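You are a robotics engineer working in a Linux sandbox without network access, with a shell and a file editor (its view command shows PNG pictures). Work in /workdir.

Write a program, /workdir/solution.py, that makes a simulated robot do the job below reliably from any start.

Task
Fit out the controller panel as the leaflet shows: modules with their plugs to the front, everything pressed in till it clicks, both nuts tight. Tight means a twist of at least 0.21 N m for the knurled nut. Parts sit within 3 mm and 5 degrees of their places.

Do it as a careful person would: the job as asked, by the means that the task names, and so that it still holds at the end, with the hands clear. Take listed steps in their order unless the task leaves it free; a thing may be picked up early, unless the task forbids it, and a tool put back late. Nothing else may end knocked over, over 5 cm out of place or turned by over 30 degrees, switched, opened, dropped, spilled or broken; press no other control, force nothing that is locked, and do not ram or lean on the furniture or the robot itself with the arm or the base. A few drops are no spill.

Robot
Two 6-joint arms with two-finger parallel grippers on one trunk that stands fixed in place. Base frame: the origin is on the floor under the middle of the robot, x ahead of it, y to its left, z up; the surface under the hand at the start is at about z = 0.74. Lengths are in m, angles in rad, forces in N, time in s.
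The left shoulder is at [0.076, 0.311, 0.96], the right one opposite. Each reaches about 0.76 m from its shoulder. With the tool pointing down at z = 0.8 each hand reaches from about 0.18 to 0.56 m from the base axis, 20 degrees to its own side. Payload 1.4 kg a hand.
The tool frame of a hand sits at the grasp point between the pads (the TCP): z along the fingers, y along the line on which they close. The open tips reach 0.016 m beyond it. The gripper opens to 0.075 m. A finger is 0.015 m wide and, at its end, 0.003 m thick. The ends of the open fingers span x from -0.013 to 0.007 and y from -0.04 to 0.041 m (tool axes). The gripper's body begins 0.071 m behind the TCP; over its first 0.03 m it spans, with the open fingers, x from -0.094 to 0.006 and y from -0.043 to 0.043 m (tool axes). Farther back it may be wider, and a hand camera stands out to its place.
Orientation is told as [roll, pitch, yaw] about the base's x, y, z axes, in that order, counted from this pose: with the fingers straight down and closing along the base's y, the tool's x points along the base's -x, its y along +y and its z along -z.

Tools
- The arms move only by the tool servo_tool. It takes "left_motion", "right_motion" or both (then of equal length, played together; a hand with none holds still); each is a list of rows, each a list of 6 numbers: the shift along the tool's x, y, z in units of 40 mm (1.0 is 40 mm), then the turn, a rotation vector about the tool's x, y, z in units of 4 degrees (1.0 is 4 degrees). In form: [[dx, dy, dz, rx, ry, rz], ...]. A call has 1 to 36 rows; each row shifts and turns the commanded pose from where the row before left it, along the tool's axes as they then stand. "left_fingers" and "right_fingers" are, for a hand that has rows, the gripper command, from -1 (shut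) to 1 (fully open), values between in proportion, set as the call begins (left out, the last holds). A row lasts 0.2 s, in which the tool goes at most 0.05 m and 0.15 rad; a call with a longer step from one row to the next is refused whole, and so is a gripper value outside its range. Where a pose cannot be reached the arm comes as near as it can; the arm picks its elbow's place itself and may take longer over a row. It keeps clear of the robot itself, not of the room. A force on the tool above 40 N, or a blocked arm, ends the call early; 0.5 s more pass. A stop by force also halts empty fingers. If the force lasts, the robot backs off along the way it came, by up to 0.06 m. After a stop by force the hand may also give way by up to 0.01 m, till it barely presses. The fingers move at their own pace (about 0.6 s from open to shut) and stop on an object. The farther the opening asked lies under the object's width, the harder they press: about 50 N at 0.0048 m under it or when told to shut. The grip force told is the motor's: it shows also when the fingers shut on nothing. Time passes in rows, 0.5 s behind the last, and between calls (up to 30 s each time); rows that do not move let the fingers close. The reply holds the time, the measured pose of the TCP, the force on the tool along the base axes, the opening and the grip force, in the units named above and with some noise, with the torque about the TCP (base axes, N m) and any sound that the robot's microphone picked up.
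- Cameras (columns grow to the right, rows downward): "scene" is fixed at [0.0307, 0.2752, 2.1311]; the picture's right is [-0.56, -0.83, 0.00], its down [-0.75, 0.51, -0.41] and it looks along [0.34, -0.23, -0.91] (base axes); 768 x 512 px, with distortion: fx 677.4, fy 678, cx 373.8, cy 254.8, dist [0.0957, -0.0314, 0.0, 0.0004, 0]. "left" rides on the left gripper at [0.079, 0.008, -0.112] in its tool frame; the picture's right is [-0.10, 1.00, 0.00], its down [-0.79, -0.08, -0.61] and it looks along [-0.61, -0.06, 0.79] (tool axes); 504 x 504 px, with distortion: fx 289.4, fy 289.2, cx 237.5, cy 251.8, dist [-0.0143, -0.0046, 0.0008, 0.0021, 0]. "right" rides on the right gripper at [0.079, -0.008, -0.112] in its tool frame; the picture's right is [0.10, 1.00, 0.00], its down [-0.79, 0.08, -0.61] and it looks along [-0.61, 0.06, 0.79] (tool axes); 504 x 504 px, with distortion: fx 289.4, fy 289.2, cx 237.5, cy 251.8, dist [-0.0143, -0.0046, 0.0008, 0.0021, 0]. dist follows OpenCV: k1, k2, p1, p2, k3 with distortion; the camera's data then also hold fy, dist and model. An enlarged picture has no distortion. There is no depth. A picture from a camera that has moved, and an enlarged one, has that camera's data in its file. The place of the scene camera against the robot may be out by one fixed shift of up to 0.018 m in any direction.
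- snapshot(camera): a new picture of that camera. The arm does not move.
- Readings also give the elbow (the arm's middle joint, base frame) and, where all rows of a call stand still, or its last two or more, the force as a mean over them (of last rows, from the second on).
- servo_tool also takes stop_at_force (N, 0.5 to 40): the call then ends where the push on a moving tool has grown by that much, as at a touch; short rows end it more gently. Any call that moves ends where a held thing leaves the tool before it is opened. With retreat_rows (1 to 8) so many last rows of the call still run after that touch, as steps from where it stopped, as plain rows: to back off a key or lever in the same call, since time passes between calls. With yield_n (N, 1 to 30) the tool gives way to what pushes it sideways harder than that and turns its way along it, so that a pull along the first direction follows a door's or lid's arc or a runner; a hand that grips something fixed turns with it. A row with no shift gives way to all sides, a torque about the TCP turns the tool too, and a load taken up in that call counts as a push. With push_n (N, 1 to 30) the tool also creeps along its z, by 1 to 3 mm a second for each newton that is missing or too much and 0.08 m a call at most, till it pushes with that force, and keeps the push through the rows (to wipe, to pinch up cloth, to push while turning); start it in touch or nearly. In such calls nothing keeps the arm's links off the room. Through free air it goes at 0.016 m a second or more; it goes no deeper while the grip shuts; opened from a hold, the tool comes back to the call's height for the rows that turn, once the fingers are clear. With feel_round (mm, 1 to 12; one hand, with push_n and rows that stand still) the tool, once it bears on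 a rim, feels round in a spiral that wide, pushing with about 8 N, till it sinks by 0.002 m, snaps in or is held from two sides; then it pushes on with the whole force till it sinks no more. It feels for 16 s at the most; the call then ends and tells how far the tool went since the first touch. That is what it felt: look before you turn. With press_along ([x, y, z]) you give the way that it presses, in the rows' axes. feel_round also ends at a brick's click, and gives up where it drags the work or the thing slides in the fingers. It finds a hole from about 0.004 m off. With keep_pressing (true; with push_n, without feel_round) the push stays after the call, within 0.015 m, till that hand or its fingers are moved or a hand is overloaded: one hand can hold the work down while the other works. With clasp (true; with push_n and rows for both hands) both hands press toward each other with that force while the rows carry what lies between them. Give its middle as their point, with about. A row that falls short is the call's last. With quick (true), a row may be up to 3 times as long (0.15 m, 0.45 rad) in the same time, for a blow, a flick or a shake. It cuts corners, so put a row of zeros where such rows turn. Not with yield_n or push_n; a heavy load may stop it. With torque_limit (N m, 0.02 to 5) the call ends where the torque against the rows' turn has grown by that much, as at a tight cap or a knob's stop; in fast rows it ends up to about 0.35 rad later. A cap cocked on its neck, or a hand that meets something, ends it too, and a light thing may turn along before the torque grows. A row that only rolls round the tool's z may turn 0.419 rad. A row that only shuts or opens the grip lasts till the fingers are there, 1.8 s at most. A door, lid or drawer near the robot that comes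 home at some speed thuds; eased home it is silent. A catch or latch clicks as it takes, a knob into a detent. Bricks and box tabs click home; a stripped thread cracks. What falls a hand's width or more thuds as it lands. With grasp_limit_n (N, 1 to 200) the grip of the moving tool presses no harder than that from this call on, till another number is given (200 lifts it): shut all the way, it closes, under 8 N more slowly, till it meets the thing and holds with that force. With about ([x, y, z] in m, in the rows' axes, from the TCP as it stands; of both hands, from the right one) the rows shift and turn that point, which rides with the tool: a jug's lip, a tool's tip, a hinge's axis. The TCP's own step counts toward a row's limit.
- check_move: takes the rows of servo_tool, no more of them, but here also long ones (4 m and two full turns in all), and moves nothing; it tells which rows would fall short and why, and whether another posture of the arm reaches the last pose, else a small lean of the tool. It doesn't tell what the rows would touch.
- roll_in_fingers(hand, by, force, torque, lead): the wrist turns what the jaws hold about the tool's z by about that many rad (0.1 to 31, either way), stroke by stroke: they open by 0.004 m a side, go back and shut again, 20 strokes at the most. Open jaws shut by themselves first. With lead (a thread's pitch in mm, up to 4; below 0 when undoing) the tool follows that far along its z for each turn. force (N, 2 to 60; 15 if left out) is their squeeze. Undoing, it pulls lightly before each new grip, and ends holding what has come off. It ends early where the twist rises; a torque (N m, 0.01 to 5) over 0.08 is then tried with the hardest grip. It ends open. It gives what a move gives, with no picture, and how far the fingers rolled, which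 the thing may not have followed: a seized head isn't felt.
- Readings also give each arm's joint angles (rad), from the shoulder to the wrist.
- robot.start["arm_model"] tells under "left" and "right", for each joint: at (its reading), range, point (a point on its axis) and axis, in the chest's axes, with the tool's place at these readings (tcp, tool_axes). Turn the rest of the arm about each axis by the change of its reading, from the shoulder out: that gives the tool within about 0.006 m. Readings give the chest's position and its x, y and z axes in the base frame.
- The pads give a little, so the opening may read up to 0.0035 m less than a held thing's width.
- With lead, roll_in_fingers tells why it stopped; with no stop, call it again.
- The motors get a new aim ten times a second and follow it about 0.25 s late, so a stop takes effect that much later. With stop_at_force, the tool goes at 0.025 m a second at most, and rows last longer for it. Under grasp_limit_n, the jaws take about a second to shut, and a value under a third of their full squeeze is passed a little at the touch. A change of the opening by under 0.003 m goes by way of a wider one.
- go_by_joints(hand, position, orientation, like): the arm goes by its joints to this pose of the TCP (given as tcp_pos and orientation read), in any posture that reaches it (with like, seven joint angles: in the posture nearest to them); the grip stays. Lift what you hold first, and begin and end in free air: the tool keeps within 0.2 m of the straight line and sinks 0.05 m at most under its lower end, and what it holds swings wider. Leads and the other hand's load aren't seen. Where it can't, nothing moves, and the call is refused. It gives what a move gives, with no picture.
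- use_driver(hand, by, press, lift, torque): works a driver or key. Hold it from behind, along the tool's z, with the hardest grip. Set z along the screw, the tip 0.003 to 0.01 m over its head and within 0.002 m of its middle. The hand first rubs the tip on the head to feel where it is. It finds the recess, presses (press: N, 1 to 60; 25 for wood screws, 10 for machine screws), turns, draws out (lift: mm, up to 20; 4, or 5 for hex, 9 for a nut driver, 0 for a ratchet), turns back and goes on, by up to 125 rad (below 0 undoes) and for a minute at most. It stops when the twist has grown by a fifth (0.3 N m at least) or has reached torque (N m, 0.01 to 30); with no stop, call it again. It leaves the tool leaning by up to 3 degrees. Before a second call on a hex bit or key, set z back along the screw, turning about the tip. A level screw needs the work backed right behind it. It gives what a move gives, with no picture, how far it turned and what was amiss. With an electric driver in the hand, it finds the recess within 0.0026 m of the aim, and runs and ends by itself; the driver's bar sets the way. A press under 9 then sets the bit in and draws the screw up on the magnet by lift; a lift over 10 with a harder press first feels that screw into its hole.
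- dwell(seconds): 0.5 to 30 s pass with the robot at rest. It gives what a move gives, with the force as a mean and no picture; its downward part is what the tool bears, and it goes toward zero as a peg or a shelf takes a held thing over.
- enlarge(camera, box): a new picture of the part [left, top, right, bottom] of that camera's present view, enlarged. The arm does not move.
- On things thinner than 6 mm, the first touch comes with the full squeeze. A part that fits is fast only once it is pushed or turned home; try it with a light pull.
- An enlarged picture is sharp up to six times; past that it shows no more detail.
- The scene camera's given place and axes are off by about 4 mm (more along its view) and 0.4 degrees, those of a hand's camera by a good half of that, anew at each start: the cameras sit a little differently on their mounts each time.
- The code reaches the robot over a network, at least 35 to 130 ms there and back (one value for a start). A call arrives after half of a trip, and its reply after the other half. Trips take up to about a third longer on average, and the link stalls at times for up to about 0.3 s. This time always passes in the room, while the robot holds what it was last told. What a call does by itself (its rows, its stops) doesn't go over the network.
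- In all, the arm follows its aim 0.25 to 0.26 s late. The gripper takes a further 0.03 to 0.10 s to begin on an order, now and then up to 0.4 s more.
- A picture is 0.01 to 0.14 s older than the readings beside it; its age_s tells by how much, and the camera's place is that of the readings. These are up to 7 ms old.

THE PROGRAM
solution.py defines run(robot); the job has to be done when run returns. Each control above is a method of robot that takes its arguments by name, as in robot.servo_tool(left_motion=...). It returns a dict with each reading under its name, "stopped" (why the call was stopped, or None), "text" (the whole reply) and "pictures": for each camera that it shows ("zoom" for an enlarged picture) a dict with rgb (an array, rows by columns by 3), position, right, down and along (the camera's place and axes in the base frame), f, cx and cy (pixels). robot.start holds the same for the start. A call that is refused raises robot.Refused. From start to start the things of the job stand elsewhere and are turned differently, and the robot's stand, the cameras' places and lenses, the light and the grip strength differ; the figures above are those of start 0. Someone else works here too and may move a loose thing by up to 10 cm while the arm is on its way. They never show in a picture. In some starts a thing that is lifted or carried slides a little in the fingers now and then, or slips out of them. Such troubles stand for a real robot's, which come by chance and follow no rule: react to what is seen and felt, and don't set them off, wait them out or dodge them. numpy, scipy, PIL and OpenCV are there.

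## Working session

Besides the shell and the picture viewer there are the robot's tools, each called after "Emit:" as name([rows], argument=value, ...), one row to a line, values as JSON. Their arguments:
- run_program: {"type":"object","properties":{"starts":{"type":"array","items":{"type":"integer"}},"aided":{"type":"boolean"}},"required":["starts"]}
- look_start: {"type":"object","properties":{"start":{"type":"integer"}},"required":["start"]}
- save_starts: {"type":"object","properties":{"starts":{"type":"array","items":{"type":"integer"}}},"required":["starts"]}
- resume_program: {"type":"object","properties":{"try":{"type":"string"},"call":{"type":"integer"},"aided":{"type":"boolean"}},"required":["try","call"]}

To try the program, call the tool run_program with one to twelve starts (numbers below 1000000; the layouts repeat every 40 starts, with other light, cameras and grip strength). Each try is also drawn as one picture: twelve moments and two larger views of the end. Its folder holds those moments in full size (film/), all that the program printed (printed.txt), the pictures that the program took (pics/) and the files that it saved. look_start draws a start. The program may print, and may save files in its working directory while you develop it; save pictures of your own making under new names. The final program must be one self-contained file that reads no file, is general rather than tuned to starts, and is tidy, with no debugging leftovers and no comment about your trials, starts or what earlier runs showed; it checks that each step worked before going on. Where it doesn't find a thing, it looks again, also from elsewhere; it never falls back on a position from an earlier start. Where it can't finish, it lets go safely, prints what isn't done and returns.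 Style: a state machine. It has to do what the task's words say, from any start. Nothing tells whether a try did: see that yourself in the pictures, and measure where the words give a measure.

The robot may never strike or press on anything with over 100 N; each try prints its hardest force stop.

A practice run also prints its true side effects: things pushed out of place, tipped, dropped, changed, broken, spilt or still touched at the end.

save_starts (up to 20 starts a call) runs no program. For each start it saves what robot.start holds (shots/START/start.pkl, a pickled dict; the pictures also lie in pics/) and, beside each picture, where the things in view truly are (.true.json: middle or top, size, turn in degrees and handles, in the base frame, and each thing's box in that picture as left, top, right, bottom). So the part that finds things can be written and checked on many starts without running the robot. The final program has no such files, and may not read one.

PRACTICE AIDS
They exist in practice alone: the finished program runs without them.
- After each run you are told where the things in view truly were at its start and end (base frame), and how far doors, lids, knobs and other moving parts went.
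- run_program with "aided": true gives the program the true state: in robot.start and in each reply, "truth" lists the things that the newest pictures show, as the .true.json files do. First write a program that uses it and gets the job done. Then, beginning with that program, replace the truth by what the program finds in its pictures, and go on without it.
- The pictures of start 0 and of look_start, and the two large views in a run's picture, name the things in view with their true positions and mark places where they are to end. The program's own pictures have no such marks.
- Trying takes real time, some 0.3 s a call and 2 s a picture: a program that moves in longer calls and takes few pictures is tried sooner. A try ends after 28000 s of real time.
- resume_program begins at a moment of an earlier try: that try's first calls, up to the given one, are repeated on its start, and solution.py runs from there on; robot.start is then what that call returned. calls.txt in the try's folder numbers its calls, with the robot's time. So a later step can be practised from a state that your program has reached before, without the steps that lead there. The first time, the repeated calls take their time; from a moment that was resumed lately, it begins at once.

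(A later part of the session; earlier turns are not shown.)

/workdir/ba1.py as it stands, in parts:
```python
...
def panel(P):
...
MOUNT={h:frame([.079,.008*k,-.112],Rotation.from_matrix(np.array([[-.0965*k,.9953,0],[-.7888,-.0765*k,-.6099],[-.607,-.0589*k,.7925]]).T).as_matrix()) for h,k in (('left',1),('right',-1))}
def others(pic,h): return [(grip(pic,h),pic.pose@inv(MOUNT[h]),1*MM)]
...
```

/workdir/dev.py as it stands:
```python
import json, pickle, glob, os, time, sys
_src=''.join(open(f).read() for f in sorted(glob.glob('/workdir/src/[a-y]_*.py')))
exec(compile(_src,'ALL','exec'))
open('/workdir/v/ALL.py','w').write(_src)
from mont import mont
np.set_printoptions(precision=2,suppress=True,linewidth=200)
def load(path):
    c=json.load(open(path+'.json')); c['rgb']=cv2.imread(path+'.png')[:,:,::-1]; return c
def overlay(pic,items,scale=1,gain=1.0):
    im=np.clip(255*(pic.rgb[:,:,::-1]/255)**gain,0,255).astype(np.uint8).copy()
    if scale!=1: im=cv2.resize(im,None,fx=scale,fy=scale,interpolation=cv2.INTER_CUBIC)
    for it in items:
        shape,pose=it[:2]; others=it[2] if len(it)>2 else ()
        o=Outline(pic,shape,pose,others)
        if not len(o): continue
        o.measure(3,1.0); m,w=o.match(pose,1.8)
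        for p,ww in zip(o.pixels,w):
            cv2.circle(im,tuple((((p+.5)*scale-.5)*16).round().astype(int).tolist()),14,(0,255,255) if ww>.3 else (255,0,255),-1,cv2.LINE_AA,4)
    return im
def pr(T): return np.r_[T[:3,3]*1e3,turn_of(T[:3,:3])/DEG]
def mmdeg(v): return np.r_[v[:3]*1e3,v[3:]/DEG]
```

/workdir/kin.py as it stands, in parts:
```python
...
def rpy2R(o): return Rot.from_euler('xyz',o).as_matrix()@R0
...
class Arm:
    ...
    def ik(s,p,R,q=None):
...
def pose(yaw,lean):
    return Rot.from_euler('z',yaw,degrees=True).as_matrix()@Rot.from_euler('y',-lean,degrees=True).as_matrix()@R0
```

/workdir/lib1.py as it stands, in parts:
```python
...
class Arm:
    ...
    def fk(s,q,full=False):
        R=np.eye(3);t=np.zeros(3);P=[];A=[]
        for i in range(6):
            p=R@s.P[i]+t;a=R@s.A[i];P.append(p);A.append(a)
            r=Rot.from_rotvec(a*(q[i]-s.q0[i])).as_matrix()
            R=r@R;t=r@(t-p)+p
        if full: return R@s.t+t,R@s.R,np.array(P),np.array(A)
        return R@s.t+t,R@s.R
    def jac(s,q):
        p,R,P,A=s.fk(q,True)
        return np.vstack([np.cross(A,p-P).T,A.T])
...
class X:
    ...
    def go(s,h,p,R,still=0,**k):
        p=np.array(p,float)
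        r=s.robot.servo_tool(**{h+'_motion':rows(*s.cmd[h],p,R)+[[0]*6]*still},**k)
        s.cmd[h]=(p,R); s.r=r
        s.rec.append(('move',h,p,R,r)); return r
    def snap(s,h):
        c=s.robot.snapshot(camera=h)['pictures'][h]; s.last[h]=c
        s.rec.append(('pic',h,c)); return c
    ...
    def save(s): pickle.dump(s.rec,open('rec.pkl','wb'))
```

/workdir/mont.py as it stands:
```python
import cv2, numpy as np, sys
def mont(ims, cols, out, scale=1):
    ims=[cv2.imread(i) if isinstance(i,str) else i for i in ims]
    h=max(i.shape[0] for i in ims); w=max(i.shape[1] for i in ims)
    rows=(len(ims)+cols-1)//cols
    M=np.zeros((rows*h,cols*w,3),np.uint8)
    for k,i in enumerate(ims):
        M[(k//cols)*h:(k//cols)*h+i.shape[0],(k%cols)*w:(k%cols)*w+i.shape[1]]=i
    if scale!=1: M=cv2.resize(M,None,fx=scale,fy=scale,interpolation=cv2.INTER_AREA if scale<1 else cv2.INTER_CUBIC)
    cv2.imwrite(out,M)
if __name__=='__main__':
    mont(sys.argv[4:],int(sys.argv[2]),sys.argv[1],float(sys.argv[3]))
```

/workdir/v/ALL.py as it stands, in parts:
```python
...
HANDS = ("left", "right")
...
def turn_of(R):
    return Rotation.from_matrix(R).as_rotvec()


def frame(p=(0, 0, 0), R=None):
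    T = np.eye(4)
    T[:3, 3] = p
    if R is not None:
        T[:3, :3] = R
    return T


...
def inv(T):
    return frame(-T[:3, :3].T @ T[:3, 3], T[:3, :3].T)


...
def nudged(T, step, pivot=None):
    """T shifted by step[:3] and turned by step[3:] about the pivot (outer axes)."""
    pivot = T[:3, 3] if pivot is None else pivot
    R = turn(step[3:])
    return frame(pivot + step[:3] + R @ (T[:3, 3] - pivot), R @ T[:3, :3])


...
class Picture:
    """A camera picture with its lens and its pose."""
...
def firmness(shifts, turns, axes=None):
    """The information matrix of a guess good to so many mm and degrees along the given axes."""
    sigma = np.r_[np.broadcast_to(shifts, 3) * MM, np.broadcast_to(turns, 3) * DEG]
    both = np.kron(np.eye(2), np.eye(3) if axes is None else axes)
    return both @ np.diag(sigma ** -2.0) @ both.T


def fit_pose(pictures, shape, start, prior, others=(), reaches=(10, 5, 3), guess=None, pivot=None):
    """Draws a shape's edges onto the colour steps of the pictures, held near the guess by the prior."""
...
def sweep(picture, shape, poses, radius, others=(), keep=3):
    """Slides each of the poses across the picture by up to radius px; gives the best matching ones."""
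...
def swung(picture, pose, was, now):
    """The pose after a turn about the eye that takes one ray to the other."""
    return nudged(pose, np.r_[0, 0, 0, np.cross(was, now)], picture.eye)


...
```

View /workdir/v/a.png

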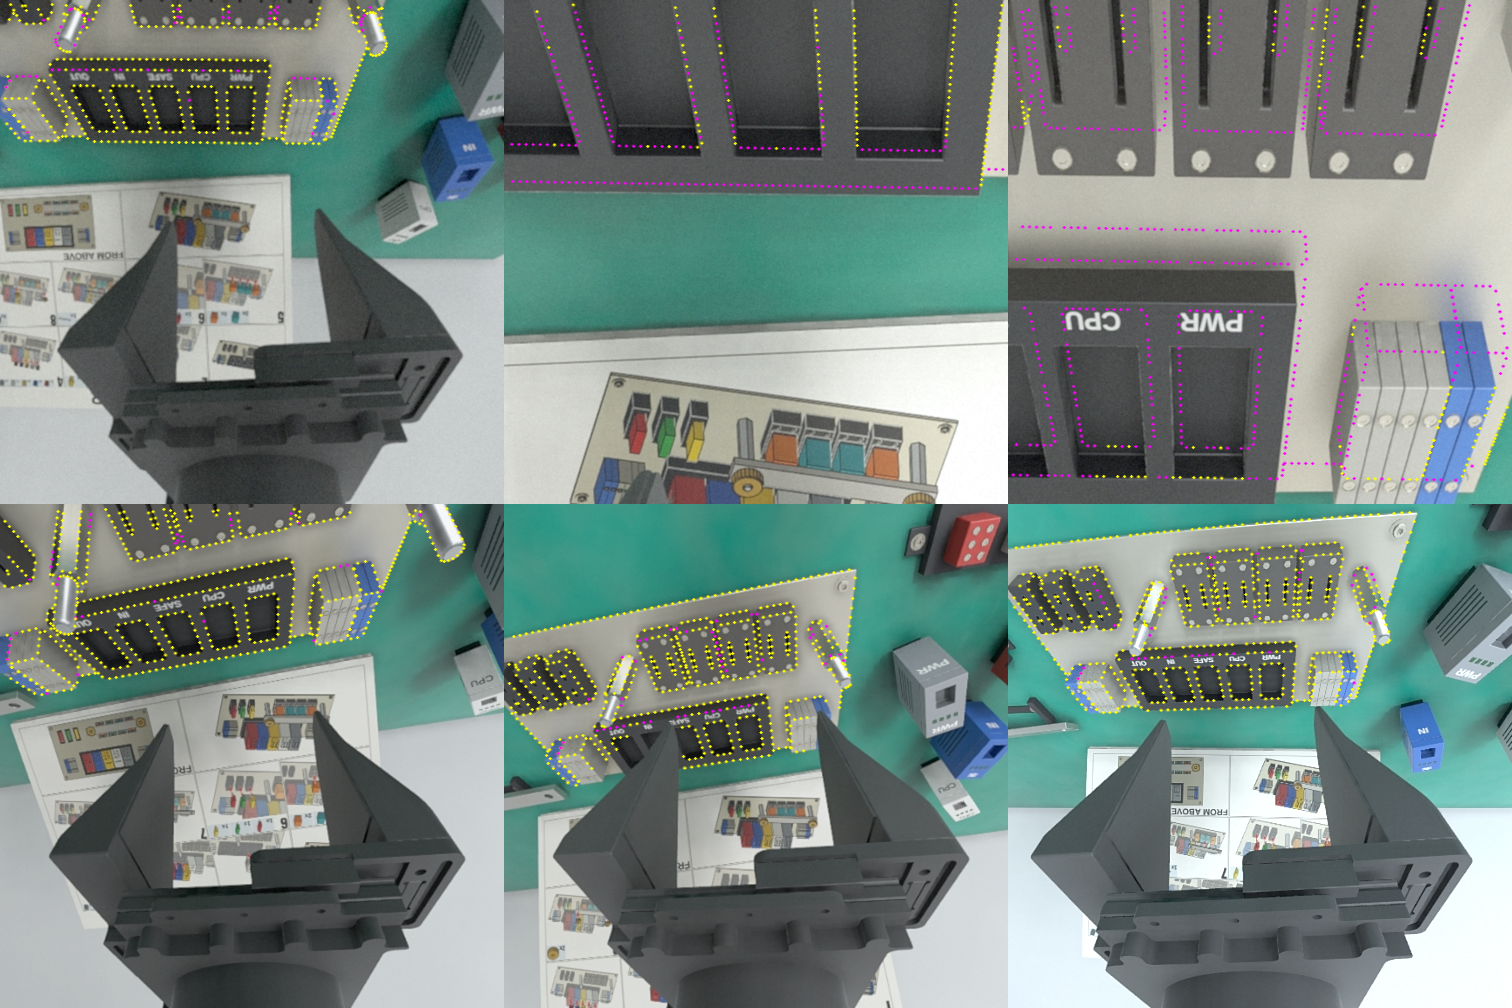

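```bash
cd /workdir; cat > sid.py <<'EOF'
from ba1 import *
import kin
P,views=pickle.load(open('v/ba3.pkl','rb'))
S=panel({k:v*1.008 for k,v in P.items()})
T0=frame([.572,.027,.74])
def relocate(p,O,rad=55):
    poses=[nudged(T0,np.r_[0,0,0,p.pose[:3,2]*a*DEG],p.eye) for a in (-6,-3,0,3,6)]
    c=sweep(p,S,poses,rad,O,keep=3)
    fits=[fit_pose([p],S,swung(p,*e[1:]),firmness(20,6),O,guess=T0,pivot=p.eye,reaches=(14,8,4,3)) for e in c]
    return max(fits,key=lambda f:f.score)
out={}
for s in (2,3,10,12):
    rec=pickle.load(open(f'runs/005_start{s}/rec.pkl','rb'))
    A=kin.Arm(rec[0][1]['arm_model']['left'])
    rows=[];n=0
    for e in rec:
        if e[0]=='move': mv=e
        if e[0]=='pic':
            n+=1
            if n<=4: continue
            p=Picture(e[2]);O=others(p,'left');f=relocate(p,O)
            r=mv[4];q=np.array(r['left_joint angles'])[kin.IDX]
            Tm=p.pose@inv(MOUNT['left'])
            Tr=frame(r['left_tcp_pos'],kin.rpy2R(r['left_orientation']))
            qm,_=A.ik(Tr[:3,3],Tr[:3,:3],q)
            qc,_=A.ik(mv[2],mv[3],q)
            Tt=T0@inv(f.pose)@Tr
            qt,_=A.ik(Tt[:3,3],Tt[:3,:3],q)
            rows.append(np.r_[qc,qm,qt,f.score,mmdeg(gap(Tr,Tt)),r['left_wrist_force']])
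    out[s]=np.array(rows)
pickle.dump(out,open('v/sid.pkl','wb'))
EOF
python3 sid.py; python3 - <<'EOF'
import pickle,numpy as np
try:
    import matplotlib; matplotlib.use('Agg'); import matplotlib.pyplot as plt
except Exception as e: print(e); plt=None
out=pickle.load(open('/workdir/v/sid.pkl','rb'))
np.set_printoptions(precision=1,suppress=True,linewidth=200)
for s in (10,):
    for r in out[s]: print((r[:6]-out[s][0 if r[3]<5 else 15,:6]*0-np.round(out[s][0,:6],1))*0 if 0 else '',((r[:6]-r[6:12])*1e3).round().astype(int),((r[12:18]-r[6:12])*1e3).round().astype(int),r[19:25])
if plt:
    fig,ax=plt.subplots(4,6,figsize=(20,11))
    for i,s in enumerate(out):
        R=out[s]
        for j in range(6):
            for seg in (slice(0,15),slice(15,30)):
                x=np.arange(30)[seg];b=R[seg,j].mean()
                ax[i,j].plot(x,(R[seg,j]-b)*1e3,'k.-');ax[i,j].plot(x,(R[seg,6+j]-b)*1e3,'b.-');ax[i,j].plot(x,(R[seg,12+j]-b-(R[seg,12+j]-R[seg,6+j]).mean())*1e3,'r.-')
    plt.tight_layout();plt.savefig('/workdir/v/a.png',dpi=80)
EOF
```

```text
No module named 'matplotlib'
 [  9  13 -13 -14  10   8] [  16 -106  165 -153   10   33] [-6.2 -6.4 15.1 -3.4 -4.9  0.9]
 [ 7 10  6 -7  6  8] [  16 -104  163 -153    9   34] [-5.9 -6.8 15.  -3.4 -4.9  0.9]
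 [ 6  0 -4 -4  6  4] [  16 -103  162 -152   10   33] [-5.8 -6.6 14.6 -3.4 -4.8  0.9]
 [  6 -16 -10  -2   0  -3] [  17 -104  162 -151   11   35] [-6.  -6.7 14.8 -3.4 -4.8  1. ]
 [  4 -12  -1   6  -2  -4] [  17 -103  161 -152   11   35] [-5.8 -7.  14.7 -3.4 -4.9  1. ]
 [  2 -11 -20  -2   7   1] [  20 -104  164 -152   11   34] [-7.  -8.4 14.5 -3.3 -4.8  0.7]
 [  3 -13  -5   6   4  -4] [  17 -101  158 -149   10   35] [-5.8 -7.4 14.6 -3.4 -4.8  0.9]
 [ -1 -14   1   3   6  -7] [  21 -103  159 -149   10   35] [-6.9 -9.4 15.1 -3.5 -4.9  0.7]
 [  1 -16  -2  -3  -2   6] [  18 -105  164 -151   11   34] [-6.5 -7.  14.9 -3.4 -4.9  0.8]
 [  4 -13   0  -3  -3  -6] [  16 -104  163 -151   11   35] [-6.1 -6.6 14.7 -3.4 -4.8  1. ]
 [  1 -10   7  -5  -7  -3] [  18 -104  162 -150   11   35] [-6.7 -7.5 15.2 -3.4 -4.8  0.8]
 [  4 -12  11 -11   5  -2] [  17 -103  159 -149   10   34] [-6.  -6.9 15.  -3.4 -4.9  0.9]
 [  4 -12  -2 -12   1  -3] [  16 -104  161 -149   10   34] [-6.5 -6.5 15.2 -3.4 -4.8  0.9]
 [  4 -11  -1 -14  -4  -9] [  17 -103  161 -149   11   35] [-6.5 -6.6 15.3 -3.5 -4.8  0.9]
 [  3 -13   0  -9  -3  -4] [  20 -102  157 -145   11   34] [-7.2 -8.1 16.1 -3.4 -4.7  0.7]
 [ -5  -1   8 -21  -4  -1] [  17 -185  274 -246    3   36] [  6.6 -13.5  21.   -4.2  -8.2   1.1]
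 [-3  9  8 -4  3  2] [  17 -182  329 -247    1   36] [-6.9 -7.4  3.5 -2.8 -5.2  1.1]
 [ 0 11 -6  7 -2  1] [  16 -181  329 -248    2   37] [-6.6 -6.9  2.9 -2.8 -5.3  1.2]
 [-5 -8  4 -5  0  2] [  17 -186  341 -253    1   36] [-7.4 -7.2  2.2 -2.7 -5.2  1.1]
 [ -7 -21  -8   2  -2   0] [  17 -189  342 -252    3   36] [-7.7 -6.9  3.2 -2.7 -5.2  1.1]
 [ -2 -23   1  -3   2   1] [  17 -191  347 -254    3   36] [-7.7 -6.7  3.3 -2.7 -5.2  1.1]
 [ -4 -22   0  -5   1  -4] [  17 -193  350 -255    3   36] [-8.  -6.6  3.7 -2.7 -5.2  1.1]
 [  0   5   1   0   4 -11] [  13 -183  328 -246    1   37] [-6.2 -5.5  3.7 -2.8 -5.2  1.3]
 [ -1   9   4  -1   6 -14] [  16 -180  324 -244    1   38] [-6.6 -7.4  3.4 -2.9 -5.2  1.2]
 [ -2 -16   9  -8   0  -6] [  17 -182  330 -246    4   37] [-6.9 -7.   3.1 -2.7 -5.2  1.1]
 [ -1  -3  15  -9  -2 -11] [  16 -185  333 -249    2   37] [-6.9 -7.   3.3 -2.8 -5.2  1.2]
 [  1  -3  -2  -8  -3 -10] [  12 -187  337 -250    3   37] [-6.3 -4.8  3.8 -2.7 -5.2  1.4]
 [  1 -11 -11   0   5  -7] [  13 -192  348 -255    2   37] [-7.1 -5.2  3.5 -2.8 -5.1  1.4]
 [ 3 -7 -1  3 -2 -6] [  12 -192  349 -256    3   38] [-6.6 -4.7  3.2 -2.7 -5.2  1.4]
 [  5   0  14 -23   0   5] [  12 -199  361 -261    4   37] [-7.  -4.4  3.8 -2.7 -5.2  1.4]
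```

```bash
cd /workdir; cat > plot.py <<'EOF'
import cv2,numpy as np
COL=[(0,0,0),(0,0,255),(255,0,0),(0,150,0),(200,0,200),(0,150,200)]
def plot(series,size=(330,260),xr=None,yr=None,title='',line=False,grid=None):
    im=np.full((size[1],size[0],3),255,np.uint8)
    X=np.concatenate([np.asarray(s[0],float) for s in series]);Y=np.concatenate([np.asarray(s[1],float) for s in series])
    xr=xr or (X.min(),X.max()+1e-9);yr=yr or (Y.min(),Y.max()+1e-9)
    f=lambda x,y:(int(10+(x-xr[0])/(xr[1]-xr[0])*(size[0]-20)),int(size[1]-10-(y-yr[0])/(yr[1]-yr[0])*(size[1]-30)))
    if grid:
        for g in np.arange(np.ceil(xr[0]/grid[0])*grid[0],xr[1],grid[0]): cv2.line(im,f(g,yr[0]),f(g,yr[1]),(120,)*3 if abs(g)<1e-9 else (220,)*3,1)
        for g in np.arange(np.ceil(yr[0]/grid[1])*grid[1],yr[1],grid[1]): cv2.line(im,f(xr[0],g),f(xr[1],g),(120,)*3 if abs(g)<1e-9 else (220,)*3,1)
    for k,s in enumerate(series):
        pts=[f(x,y) for x,y in zip(s[0],s[1])]
        for i,p in enumerate(pts):
            cv2.circle(im,p,2,COL[k%6],-1)
            if line and i: cv2.line(im,pts[i-1],p,COL[k%6],1,cv2.LINE_AA)
    cv2.putText(im,f'{title} x[{xr[0]:.3g},{xr[1]:.3g}] y[{yr[0]:.3g},{yr[1]:.3g}]',(4,13),0,.4,(0,0,0),1)
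    return im
EOF
python3 - <<'EOF'
import pickle,numpy as np
from plot import plot
from mont import mont
out=pickle.load(open('/workdir/v/sid.pkl','rb'))
ims=[]
for seg in (slice(0,15),slice(15,30)):
  for j in range(6):
    ser=[]
    for s in out:
        R=out[s][seg]
        ser.append(((R[1:,j]-R[:-1,6+j])*1e3,(R[1:,6+j]-R[:-1,6+j])*1e3))
    ims.append(plot(ser,xr=(-50,50),yr=(-35,35),title=f'j{j+1}',grid=(10,10)))
for seg in (slice(0,15),slice(15,30)):
  for j in range(6):
    ser=[]
    for s in out:
        R=out[s][seg]
        ser.append((np.arange(15),R[:,19+j]-np.median(R[:,19+j])))
    ims.append(plot(ser,yr=(-3,3) if j<3 else (-1,1),title='err '+'x y z rx ry rz'.split()[j],grid=(5,.5),line=True))
mont(ims,6,'v/a.png')
np.set_printoptions(precision=2,suppress=True,linewidth=200)
for s in out: print(s,np.median(out[s][:15,18:25],0),np.median(out[s][15:,18:25],0))
EOF
```

```text
2 [ 0.96 -4.95  3.89 -6.56  3.74  1.99 -2.13] [ 0.94 -6.14  2.6  -0.42  2.32  1.94 -2.98]
3 [ 0.96  0.59 -0.13  1.58  3.38 -0.76 -1.17] [ 0.95  0.86 -0.82 -1.16  2.78 -0.86 -2.37]
10 [ 0.97 -6.22 -6.94 14.97 -3.41 -4.85  0.89] [ 0.95 -6.93 -6.9   3.43 -2.74 -5.19  1.17]
12 [  0.93   3.18  13.94 -13.17  -2.61   5.5    1.52] [ 0.9  -1.41 12.18 -5.39 -2.21  5.52  3.77]
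```

View /workdir/v/a.png

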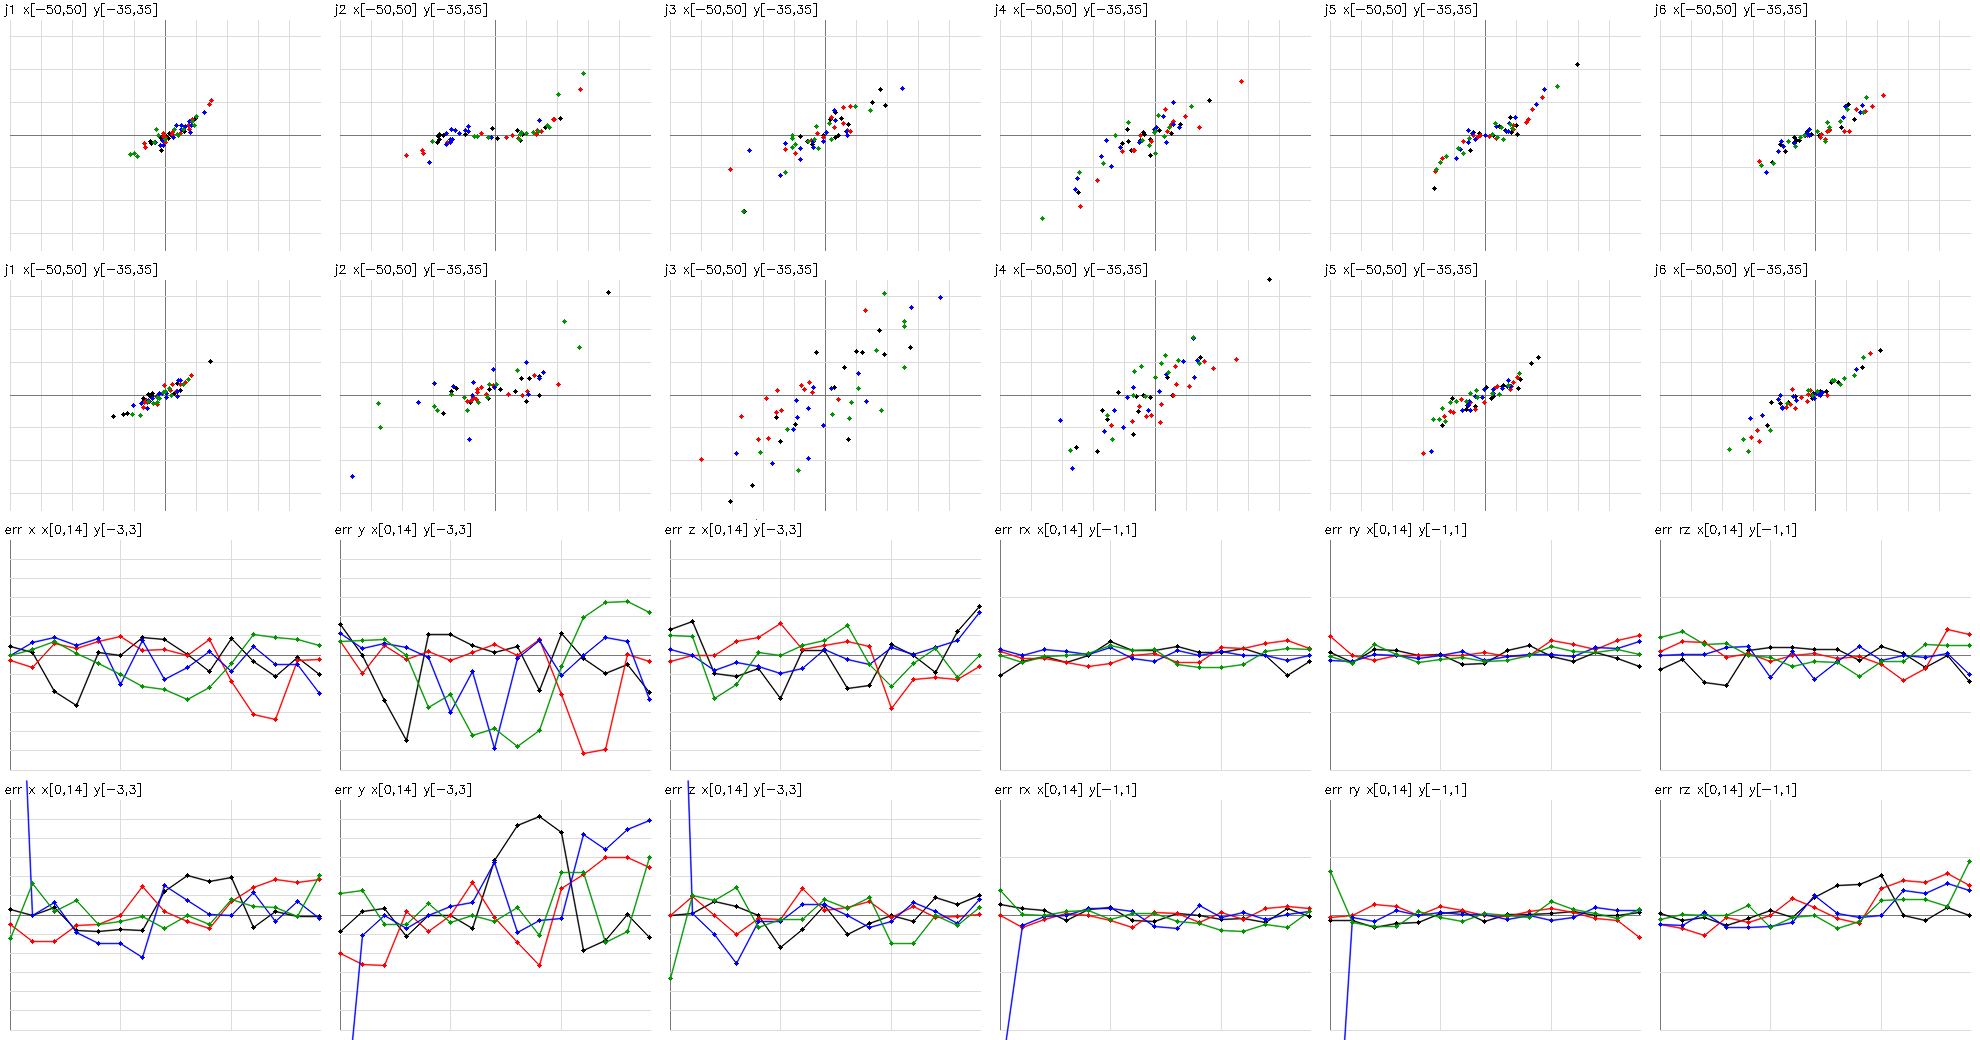

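```bash
cd /workdir; cat lib1.py > solution.py; cat >> solution.py <<'EOF'
def run(robot):
    x=X(robot); h='left'; A=x.A[h]
    x.go(h,[.57,.06,.87],pose(0,38),still=4)
    q0,_=A.ik(*x.cmd[h]); x.snap(h)
    amp=np.array([.012,.032,.032,.028,.02,.02])
    seq=list(np.arange(1,7)/6)+list(np.arange(5,-7,-1)/6)+list(np.arange(-5,7)/6)
    for s in seq:
        x.go(h,*A.fk(q0+amp*s*[1,1,-1,1,1,1])); x.snap(h)
    r=robot.dwell(seconds=3); x.rec.append(('move',h,*x.cmd[h],r)); x.snap(h)
    rng=np.random.default_rng(1)
    dz=np.array([.008,.02,.018,.014,.012,.012])
    for i in range(8):
        q=q0+rng.uniform(-1,1,6)*.01
        rr=[];c=x.cmd[h]
        for a in (1.3,1.3,-1.1,-1.1,.9,.9,-.7,-.7,.5,.5,-.3,-.3,0):
            n=A.fk(q+a*dz); rr+=rows(*c,*n); c=n
        r=robot.servo_tool(left_motion=rr); x.cmd[h]=c; x.rec.append(('move',h,*c,r)); x.snap(h)
    x.go(h,[.45,.05,.83],pose(0,38),left_fingers=-1)
    x.go(h,[.45,.05,.785],pose(0,38),still=3); x.snap(h)
    for z in list(np.arange(.780,.705,-.005))+list(np.arange(.715,.79,.01)):
        r=x.go(h,[.45,.05,z],pose(0,38),still=2); x.snap(h)
        if r['stopped']: print(r['stopped']); break
        if r['left_wrist_force'][2]>30: break
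    x.go(h,[.45,.05,.83],pose(0,38))
    x.save()
EOF
```

```text
(no output)
```

Emit:
run_program(starts=[3,10])

```text
start 3: the program ran to its end; ended at 98 s after 132 calls; force stops 0; side effects: none; picture: runs/006_start3/film.png
truly, at the start (base frame, m): hold-down bar middle [0.678, -0.272, 0.754], turned -79.0 degrees; power module middle [0.587, 0.26, 0.772], turned -81.0 degrees; processor module middle [0.763, 0.285, 0.772], turned -108.0 degrees; safety module middle [0.645, 0.348, 0.772], turned -90.0 degrees; input module middle [0.679, 0.294, 0.772], turned -73.0 degrees; output module middle [0.558, 0.344, 0.772], turned -89.0 degrees; terminal plug middle [0.48, 0.363, 0.754], turned -90.0 degrees; terminal plug middle [0.48, 0.287, 0.754], turned -90.0 degrees; terminal plug middle [0.48, 0.401, 0.754], turned -90.0 degrees; terminal plug middle [0.48, 0.325, 0.754], turned -90.0 degrees; terminal plug middle [0.48, 0.249, 0.754], turned -90.0 degrees; plug-in relay middle [0.447, -0.119, 0.76], turned -132.0 degrees; plug-in relay middle [0.414, -0.23, 0.76], turned -100.0 degrees; plug-in relay middle [0.493, -0.257, 0.76], turned -119.0 degrees; plug-in relay middle [0.491, -0.367, 0.76], turned -49.0 degrees; blade fuse middle [0.565, -0.225, 0.759], turned -90.0 degrees
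truly, at the end (base frame, m): hold-down bar middle [0.678, -0.272, 0.754], turned -79.0 degrees; power module middle [0.587, 0.26, 0.772], turned -81.0 degrees; processor module middle [0.763, 0.285, 0.772], turned -108.0 degrees; safety module middle [0.645, 0.348, 0.772], turned -90.0 degrees; input module middle [0.679, 0.294, 0.772], turned -73.0 degrees; output module middle [0.558, 0.344, 0.772], turned -89.0 degrees; terminal plug middle [0.48, 0.363, 0.754], turned -90.0 degrees; terminal plug middle [0.48, 0.287, 0.754], turned -90.0 degrees; terminal plug middle [0.48, 0.401, 0.754], turned -90.0 degrees; terminal plug middle [0.48, 0.325, 0.754], turned -90.0 degrees; terminal plug middle [0.48, 0.249, 0.754], turned -90.0 degrees; plug-in relay middle [0.447, -0.119, 0.76], turned -132.0 degrees; plug-in relay middle [0.414, -0.23, 0.76], turned -100.0 degrees; plug-in relay middle [0.493, -0.257, 0.76], turned -119.0 degrees; plug-in relay middle [0.491, -0.367, 0.76], turned -49.0 degrees; blade fuse middle [0.565, -0.225, 0.759], turned -90.0 degrees

start 10: the program ran to its end; ended at 105 s after 132 calls; force stops 0; side effects: none; picture: runs/006_start10/film.png
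truly, at the start (base frame, m): hold-down bar middle [0.697, -0.254, 0.749], turned -83.0 degrees; power module middle [0.55, 0.241, 0.772], turned -108.0 degrees; processor module middle [0.69, 0.374, 0.772], turned -77.0 degrees; safety module middle [0.564, 0.387, 0.772], turned -82.0 degrees; input module middle [0.69, 0.257, 0.772], turned -69.0 degrees; output module middle [0.539, 0.323, 0.772], turned -111.0 degrees; terminal plug middle [0.48, 0.363, 0.754], turned -90.0 degrees; terminal plug middle [0.48, 0.287, 0.754], turned -90.0 degrees; terminal plug middle [0.48, 0.401, 0.754], turned -90.0 degrees; terminal plug middle [0.48, 0.325, 0.754], turned -90.0 degrees; terminal plug middle [0.48, 0.249, 0.754], turned -90.0 degrees; plug-in relay middle [0.427, -0.157, 0.76], turned -90.0 degrees; plug-in relay middle [0.387, -0.112, 0.76], turned -77.0 degrees; plug-in relay middle [0.413, -0.295, 0.76], turned -79.0 degrees; plug-in relay middle [0.46, -0.331, 0.76], turned -96.0 degrees; blade fuse middle [0.565, -0.225, 0.759], turned -90.0 degrees
truly, at the end (base frame, m): hold-down bar middle [0.697, -0.254, 0.749], turned -83.0 degrees; power module middle [0.55, 0.241, 0.772], turned -108.0 degrees; processor module middle [0.69, 0.374, 0.772], turned -77.0 degrees; safety module middle [0.564, 0.387, 0.772], turned -82.0 degrees; input module middle [0.69, 0.257, 0.772], turned -69.0 degrees; output module middle [0.539, 0.323, 0.772], turned -111.0 degrees; terminal plug middle [0.48, 0.363, 0.754], turned -90.0 degrees; terminal plug middle [0.48, 0.287, 0.754], turned -90.0 degrees; terminal plug middle [0.48, 0.401, 0.754], turned -90.0 degrees; terminal plug middle [0.48, 0.325, 0.754], turned -90.0 degrees; terminal plug middle [0.48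, 0.249, 0.754], turned -90.0 degrees; plug-in relay middle [0.427, -0.157, 0.76], turned -90.0 degrees; plug-in relay middle [0.387, -0.112, 0.76], turned -77.0 degrees; plug-in relay middle [0.413, -0.295, 0.76], turned -79.0 degrees; plug-in relay middle [0.46, -0.331, 0.76], turned -96.0 degrees; blade fuse middle [0.565, -0.225, 0.759], turned -90.0 degrees
```

```bash
cd /workdir; cat > sid2.py <<'EOF'
exec(open('sid.py').read().split('out={}')[0])
from plot import plot
out={}
def qmeas(A,r,h):
    q=np.array(r[h+'_joint angles'])[kin.IDX]
    p,R=A.fk(q);J=A.jac(q)
    e=np.r_[np.array(r[h+'_tcp_pos'])-p,turn_of(kin.rpy2R(r[h+'_orientation'])@R.T)]
    W=np.r_[[1/.1e-3]*3,[1/.5e-3]*3]**2
    return q+np.linalg.solve(J.T@(W[:,None]*J)+np.eye(6)/.5e-3**2,J.T@(W*e))
for s in (3,10):
    rec=pickle.load(open(f'runs/006_start{s}/rec.pkl','rb'))
    A=kin.Arm(rec[0][1]['arm_model']['left'])
    rows=[]
    for e in rec:
        if e[0]=='move': mv=e
        if e[0]=='pic':
            p=Picture(e[2]);O=others(p,'left');f=relocate(p,O)
            r=mv[4];q=np.array(r['left_joint angles'])[kin.IDX]
            Tr=frame(r['left_tcp_pos'],kin.rpy2R(r['left_orientation']))
            qc,_=A.ik(mv[2],mv[3],q)
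            Tt=T0@inv(f.pose)@Tr
            rows.append(np.r_[qc,q,qmeas(A,r,'left'),f.score,mmdeg(gap(Tr,Tt)),r.get('left_mean force',r['left_wrist_force']),r['left_wrist_torque'],mmdeg(gap(frame(mv[2],mv[3]),Tr)),mv[2][2]])
    out[s]=np.array(rows)
pickle.dump(out,open('v/sid2.pkl','wb'))
ims=[]
for j in range(6):
    ims.append(plot([((R[:32,j]-R[0,j])*1e3,(R[:32,12+j]-R[0,j])*1e3) for R in out.values()],xr=(-35,35),yr=(-35,35),line=True,grid=(10,10),title=f'j{j+1}'))
for j in range(6):
    ims.append(plot([(np.arange(40),R[:40,19+j]-np.median(R[:40,19+j])) for R in out.values()],yr=(-3,3) if j<3 else (-1,1),title='err '+'x y z rx ry rz'.split()[j],grid=(6,.5),line=True))
mont(ims,6,'v/a.png')
np.set_printoptions(precision=1)
for s,R in out.items():
    print('dither',s)
    for r in R[32:40]: print(((r[:6]-r[12:18])*1e3),r[31:37],r[19:25])
R=out[3]
print('press')
for r in R[40:]: print(round(r[37]*1e3),((r[:6]-r[12:18])*1e3).round().astype(int),'read-cmd',r[[31,32,33,35]],'true-read',r[[19,20,21,23]]-R[40,[19,20,21,23]],'F',r[25:28],'T',r[28:31].round(2))
EOF
python3 sid2.py
```

```text
dither 3
[-1.3 -4.6 -2.6 -3.  -2.2 -2.8] [-1.6  0.4 -3.7  0.2  0.5  0.1] [-0.5 -2.5  0.9  3.4 -0.7 -1.4]
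[  2.3   2.2 -15.6   4.5   3.6   0.4] [-2.2  2.  -3.9  0.1  0.5 -0.1] [-0.5 -2.5  1.7  3.3 -0.7 -1.3]
[ -0.1   5.3 -13.9   4.    1.3   1.7] [-2.1  0.9 -1.5  0.1  0.3 -0.2] [ 0.6 -0.6  1.4  3.3 -0.7 -1.2]
[ 0.5 -5.2 -6.5  4.2  4.8  1.3] [-1.2  0.1 -4.8  0.1  0.5 -0.2] [-0.4 -2.5  1.1  3.3 -0.7 -1.3]
[ 0.6  0.1 -2.1 -3.4  1.  -2. ] [-1.   0.6 -0.9  0.   0.3  0.1] [ 0.2 -0.9  1.1  3.4 -0.7 -1.2]
[-0.2  1.   1.3 -5.   3.1 -4.3] [-0.7 -0.6  0.4 -0.2  0.2  0.1] [-0.5 -2.2  1.6  3.4 -0.7 -1.3]
[-0.6 -6.6  4.9 -3.8  2.  -3.5] [-0.4 -0.7 -2.2 -0.   0.3  0.1] [-0.4 -1.6  1.3  3.4 -0.7 -1.2]
[ 0.1 -6.1 -1.4 -1.5  5.4 -0.2] [-1.3 -0.2 -4.1  0.   0.6 -0.2] [-0.1 -1.6  0.9  3.4 -0.7 -1.3]
dither 10
[ 1.6  0.5 -8.   4.9  1.3 -0.4] [-0.6  1.1 -2.1 -0.   0.2  0.1] [-6.7 -8.1 14.8 -3.4 -4.8  0.8]
[ 3.  -4.6 -3.8  3.4  4.8 -0.3] [-0.3  1.1 -3.5 -0.1  0.4  0. ] [-7.2 -8.6 15.1 -3.5 -4.8  0.7]
[ 1.9 -5.3  3.3 -0.4  0.6  0.4] [ 0.6  0.7 -1.8  0.   0.1  0.1] [-7.2 -8.7 15.6 -3.4 -4.9  0.7]
[ 1.5 -3.5 -0.8  1.5  1.2  0.3] [ 0.2  0.8 -2.1  0.   0.2 -0. ] [-6.6 -7.7 15.2 -3.4 -4.8  0.8]
[ 2.4 -0.6  3.6 -2.7 -0.1 -5.2] [ 1.   0.8  0.7 -0.2 -0.   0.4] [-7.1 -8.2 15.3 -3.5 -4.8  0.7]
[ 3.1 -1.7  4.6 -0.6  1.9  0.2] [ 1.4  0.8  0.6 -0.1 -0.1  0.1] [-6.7 -8.2 15.1 -3.4 -4.8  0.7]
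[ 1.3 -4.6  1.9 -7.5 -0.9 -3.9] [-0.9  1.3 -2.5  0.1  0.5  0.3] [-6.4 -7.2 15.5 -3.4 -4.8  0.8]
[ 2.3 -4.2 -4.3  6.8  1.  -2.9] [ 0.4  0.9 -3.1 -0.1  0.1  0.2] [-7.  -8.5 15.5 -3.4 -4.9  0.7]
press
785 [  3  15  10 -18   8   1] read-cmd [ 1.9 -1.7  7.6 -0.1] true-read [0. 0. 0. 0.] F [ 0.3 -0.1  1.4] T [ 0.1  0.1 -0. ]
780 [  3  15   8 -18   9   1] read-cmd [ 1.6 -1.1  6.8  0. ] true-read [-0.1  0.  -0.2 -0.2] F [ 0.3 -0.5  1.4] T [ 0.   0.1 -0. ]
775 [  2  14  11 -20   8   1] read-cmd [ 1.7 -1.8  7.1  0. ] true-read [ 0.   0.5 -0.3 -0.3] F [-0.4  0.7  2.1] T [ 0.   0.1 -0. ]
770 [  2  16   6 -17   8   1] read-cmd [ 1.1 -1.3  6.7  0. ] true-read [ 0.1  0.3 -0.6 -0.3] F [ 0.1 -0.2  1.8] T [ 0.   0.1 -0. ]
765 [  2  16   4 -16   8   1] read-cmd [ 0.8 -1.   6.4  0.1] true-read [ 0.1  0.5 -0.8 -0.5] F [0.1 0.3 1.4] T [ 0.   0.1 -0.1]
760 [  2  16   3 -14   8   1] read-cmd [ 0.7 -0.9  6.2  0. ] true-read [ 0.1  0.1 -2.1 -2.1] F [-0.2  0.3  1.8] T [ 0.   0.1 -0.1]
755 [  2  19   2 -14   8   1] read-cmd [ 1.2 -1.4  7.1  0. ] true-read [ 0.1  0.2 -2.9 -3.1] F [0.2 0.4 1.9] T [ 0.   0.1 -0. ]
750 [  3  19   3 -17   8   0] read-cmd [ 1.3 -1.   7.5  0. ] true-read [ 0.1 -0.5 -2.5 -2.6] F [ 0.  -0.2  2. ] T [ 0.   0.1 -0. ]
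745 [  2  27   3 -23   7   0] read-cmd [ 1.5 -1.4 10.3 -0.1] true-read [ 0.2 -0.1 -2.2 -2.3] F [-2.2  1.3  5. ] T [ 0.   0.1 -0. ]
740 [  0  39   3 -35   0   1] read-cmd [ 1.5 -1.3 14.9 -0.3] true-read [ 0.1 -0.4 -1.5 -2.3] F [-2.8  1.5  7.1] T [ 0.1  0.1 -0.1]
735 [ -1  52   3 -49  -7   0] read-cmd [ 1.8 -0.4 19.4 -0.5] true-read [-0.3 -1.1 -0.8 -1.6] F [-5.2  2.2 10.2] T [ 0.1  0.1 -0. ]
730 [ -4  63   2 -59 -18   1] read-cmd [ 1.8 -0.3 23.9 -0.9] true-read [-0.6 -1.4 -0.8 -2.4] F [-7.6  3.3 13.4] T [0.1 0.1 0. ]
725 [ -7  76   2 -71 -26   1] read-cmd [ 2.  -0.2 28.5 -1.1] true-read [-0.5 -1.6  0.7 -1.6] F [-9.6  4.  16.6] T [0.  0.1 0. ]
720 [-12  88   1 -81 -37   3] read-cmd [ 1.9 -0.5 33.  -1.4] true-read [-0.5 -1.3  0.6 -2.1] F [-12.2   5.2  19.4] T [0.  0.1 0.1]
715 [-16 100  -1 -91 -46   6] read-cmd [ 1.7 -0.9 37.4 -1.7] true-read [-0.5 -1.3  0.9 -2.5] F [-14.3   5.5  22.6] T [0.1 0.1 0.1]
710 [ -20  112   -1 -104  -56   10] read-cmd [ 1.6 -0.9 41.9 -2. ] true-read [-0.5 -1.5  1.1 -2.6] F [-16.3   5.9  25.2] T [0.  0.1 0.1]
705 [ -26  123   -2 -114  -72   13] read-cmd [ 1.3 -1.  46.5 -2.6] true-read [-0.6 -1.6  1.9 -2.6] F [-18.1   6.   28.6] T [0.1 0.1 0.2]
715 [-26  94   3 -89 -72  14] read-cmd [ 1.5 -1.1 37.2 -2.6] true-read [-0.5 -1.7  0.7 -2.9] F [-13.6   3.5  22.9] T [ 0.1 -0.   0.1]
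725 [-24  67   5 -64 -69  15] read-cmd [ 1.8 -0.9 28.  -2.5] true-read [-0.6 -1.7  0.4 -2.6] F [-10.2   1.5  16.7] T [ 0.1 -0.   0.1]
735 [-19  42   7 -42 -54  15] read-cmd [ 1.8 -1.  18.8 -1.9] true-read [-0.8 -1.6 -0.4 -2.4] F [-6.   0.2 10.8] T [ 0.1 -0.   0.1]
745 [-14  18   7 -18 -39  15] read-cmd [ 2.  -1.   9.6 -1.6] true-read [-0.6 -1.4 -1.3 -2.3] F [-3.3  0.1  5.7] T [ 0.1 -0.1  0. ]
755 [ -9  -6   5   6 -28   9] read-cmd [ 2.  -0.6  0.6 -1.1] true-read [-0.7 -1.3 -2.2 -2.3] F [ 1.5 -1.3 -0.4] T [ 0.1 -0.   0. ]
765 [ -3 -14   2   4  -9  10] read-cmd [-0.9  1.  -4.7  0.1] true-read [-1.3 -1.5 -2.6 -1.7] F [ 2.  -2.4 -2.4] T [ 0.  -0.1  0. ]
775 [ -4 -12  -3   1  -8   3] read-cmd [-2.7  1.6 -5.4  0.4] true-read [-1.7 -1.6 -3.9 -3.5] F [ 0.4 -0.9 -2.4] T [ 0.  -0.1  0. ]
785 [ -3 -11  -9   5  -7   4] read-cmd [-3.5  2.4 -6.6  0.5] true-read [-1.8 -1.3 -1.  -0.4] F [ 0.4 -0.8 -2.2] T [ 0.  -0.1 -0. ]
```

View /workdir/v/a.png

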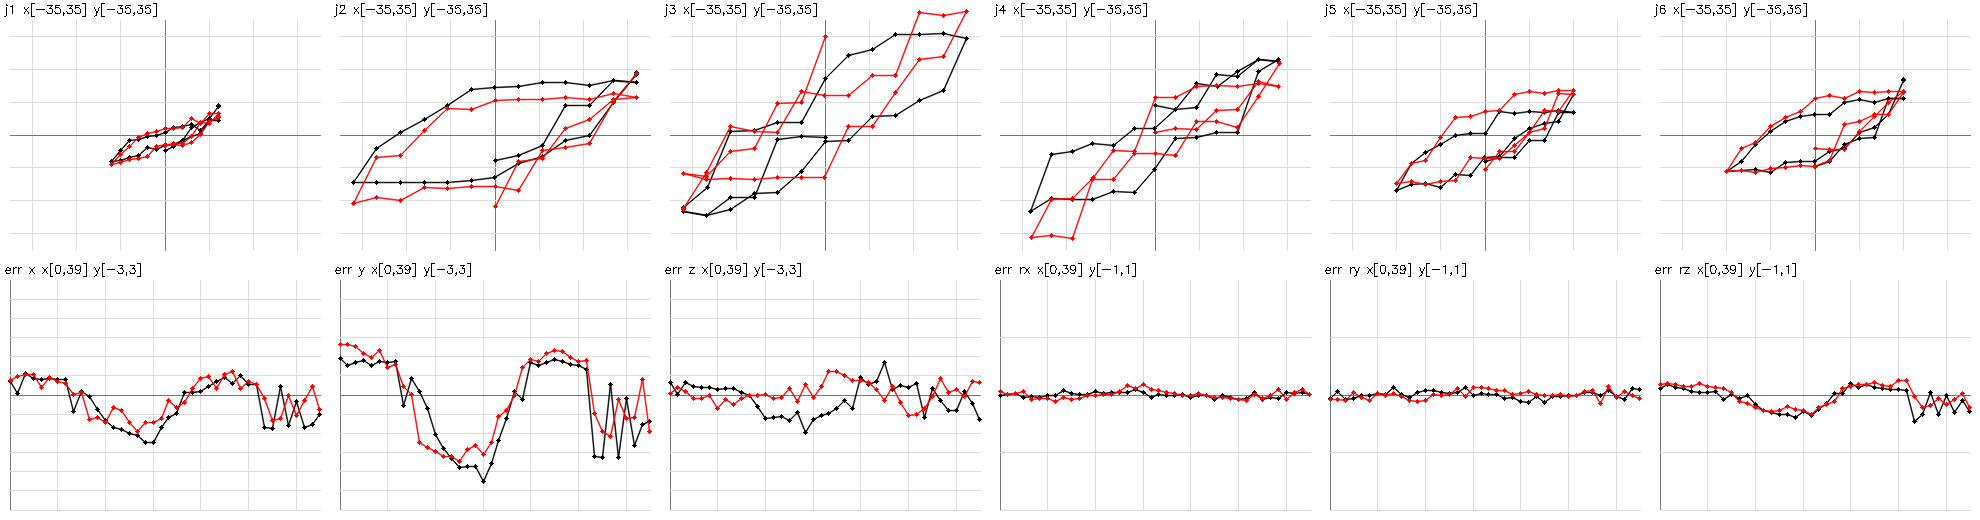

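```bash
cd /workdir
python3 - <<'EOF'
from dev import *
import kin
ims=[]
for s in (3,):
    rec=pickle.load(open(f'runs/005_start{s}/rec.pkl','rb'))
    for e in rec:
        if e[0]=='move': r=e[4]
        if e[0]=='zoom':
            h=e[1];p=Picture(e[2]);T=frame(r[h+'_tcp_pos'],kin.rpy2R(r[h+'_orientation']))
            print(h,r[h+'_opening'],pr(inv(T)@p.pose),p.focal,p.centre)
            ims.append(overlay(p,[],gain=.6))
mont([ims[0],ims[2],ims[4],ims[7]],2,'v/a.png',1.6)
for s in range(0,20,3):
    r=pickle.load(open(f'shots/{s}/start.pkl','rb'))
    for h in HANDS:
        p=Picture(r['pictures'][h]);T=frame(r[h+'_tcp_pos'],kin.rpy2R(r[h+'_orientation']));print(s,h,pr(inv(T)@p.pose),p.focal,p.centre,p.size)
EOF
```

```text
left 0.075 [  79.33    6.74 -111.37  -28.41  -31.39   91.68] [479.2 479.2] [232.  136.7]
left 0.0451 [  79.45    6.9  -111.33  -28.37  -31.41   91.66] [479.2 479.2] [232.  136.7]
left 0.023 [  79.12    6.73 -111.35  -28.43  -31.34   91.75] [479.2 479.2] [232.  136.7]
left 0.0039 [  79.      6.86 -111.48  -28.34  -31.4    91.75] [479.2 479.2] [232.  136.7]
right 0.075 [  79.46   -7.68 -111.38  -30.52  -27.78   81.05] [479.2 479.2] [232.  136.7]
right 0.0451 [  79.88   -7.85 -111.53  -30.54  -27.81   81.05] [479.2 479.2] [232.  136.7]
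right 0.023 [  79.8    -7.96 -111.54  -30.56  -27.77   81.04] [479.2 479.2] [232.  136.7]
right 0.0039 [  79.6    -7.93 -111.2   -30.54  -27.77   81.04] [479.2 479.2] [232.  136.7]
0 left [  78.66    8.23 -111.56  -28.43  -31.48   91.69] [289.4 289.2] [237.5 251.8] [504 504]
0 right [  79.43   -7.96 -111.7   -30.58  -27.76   80.96] [289.4 289.2] [237.5 251.8] [504 504]
3 left [  79.35    6.76 -111.18  -28.32  -31.43   91.73] [289.4 289.2] [237.5 251.8] [504 504]
3 right [  80.14   -7.66 -111.4   -30.61  -27.79   81.07] [289.4 289.2] [237.5 251.8] [504 504]
6 left [  78.7     7.62 -111.66  -28.5   -31.23   91.88] [289.4 289.2] [237.5 251.8] [504 504]
6 right [  79.84   -7.94 -111.33  -30.63  -27.53   81.17] [289.4 289.2] [237.5 251.8] [504 504]
9 left [  79.65    8.7  -111.49  -28.52  -31.3    91.84] [289.4 289.2] [237.5 251.8] [504 504]
9 right [  79.85   -7.44 -111.49  -30.71  -27.72   81.09] [289.4 289.2] [237.5 251.8] [504 504]
12 left [  79.62    7.14 -111.21  -28.42  -31.39   91.77] [289.4 289.2] [237.5 251.8] [504 504]
12 right [  79.4    -7.53 -111.26  -30.48  -27.71   81.14] [289.4 289.2] [237.5 251.8] [504 504]
15 left [  80.49    8.09 -111.52  -28.42  -31.37   91.7 ] [289.4 289.2] [237.5 251.8] [504 504]
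15 right [  79.53   -7.56 -111.58  -30.54  -27.63   81.09] [289.4 289.2] [237.5 251.8] [504 504]
18 left [  80.27    7.34 -111.32  -28.43  -31.43   91.8 ] [289.4 289.2] [237.5 251.8] [504 504]
18 right [  79.57   -7.96 -111.6   -30.51  -27.83   81.09] [289.4 289.2] [237.5 251.8] [504 504]
```

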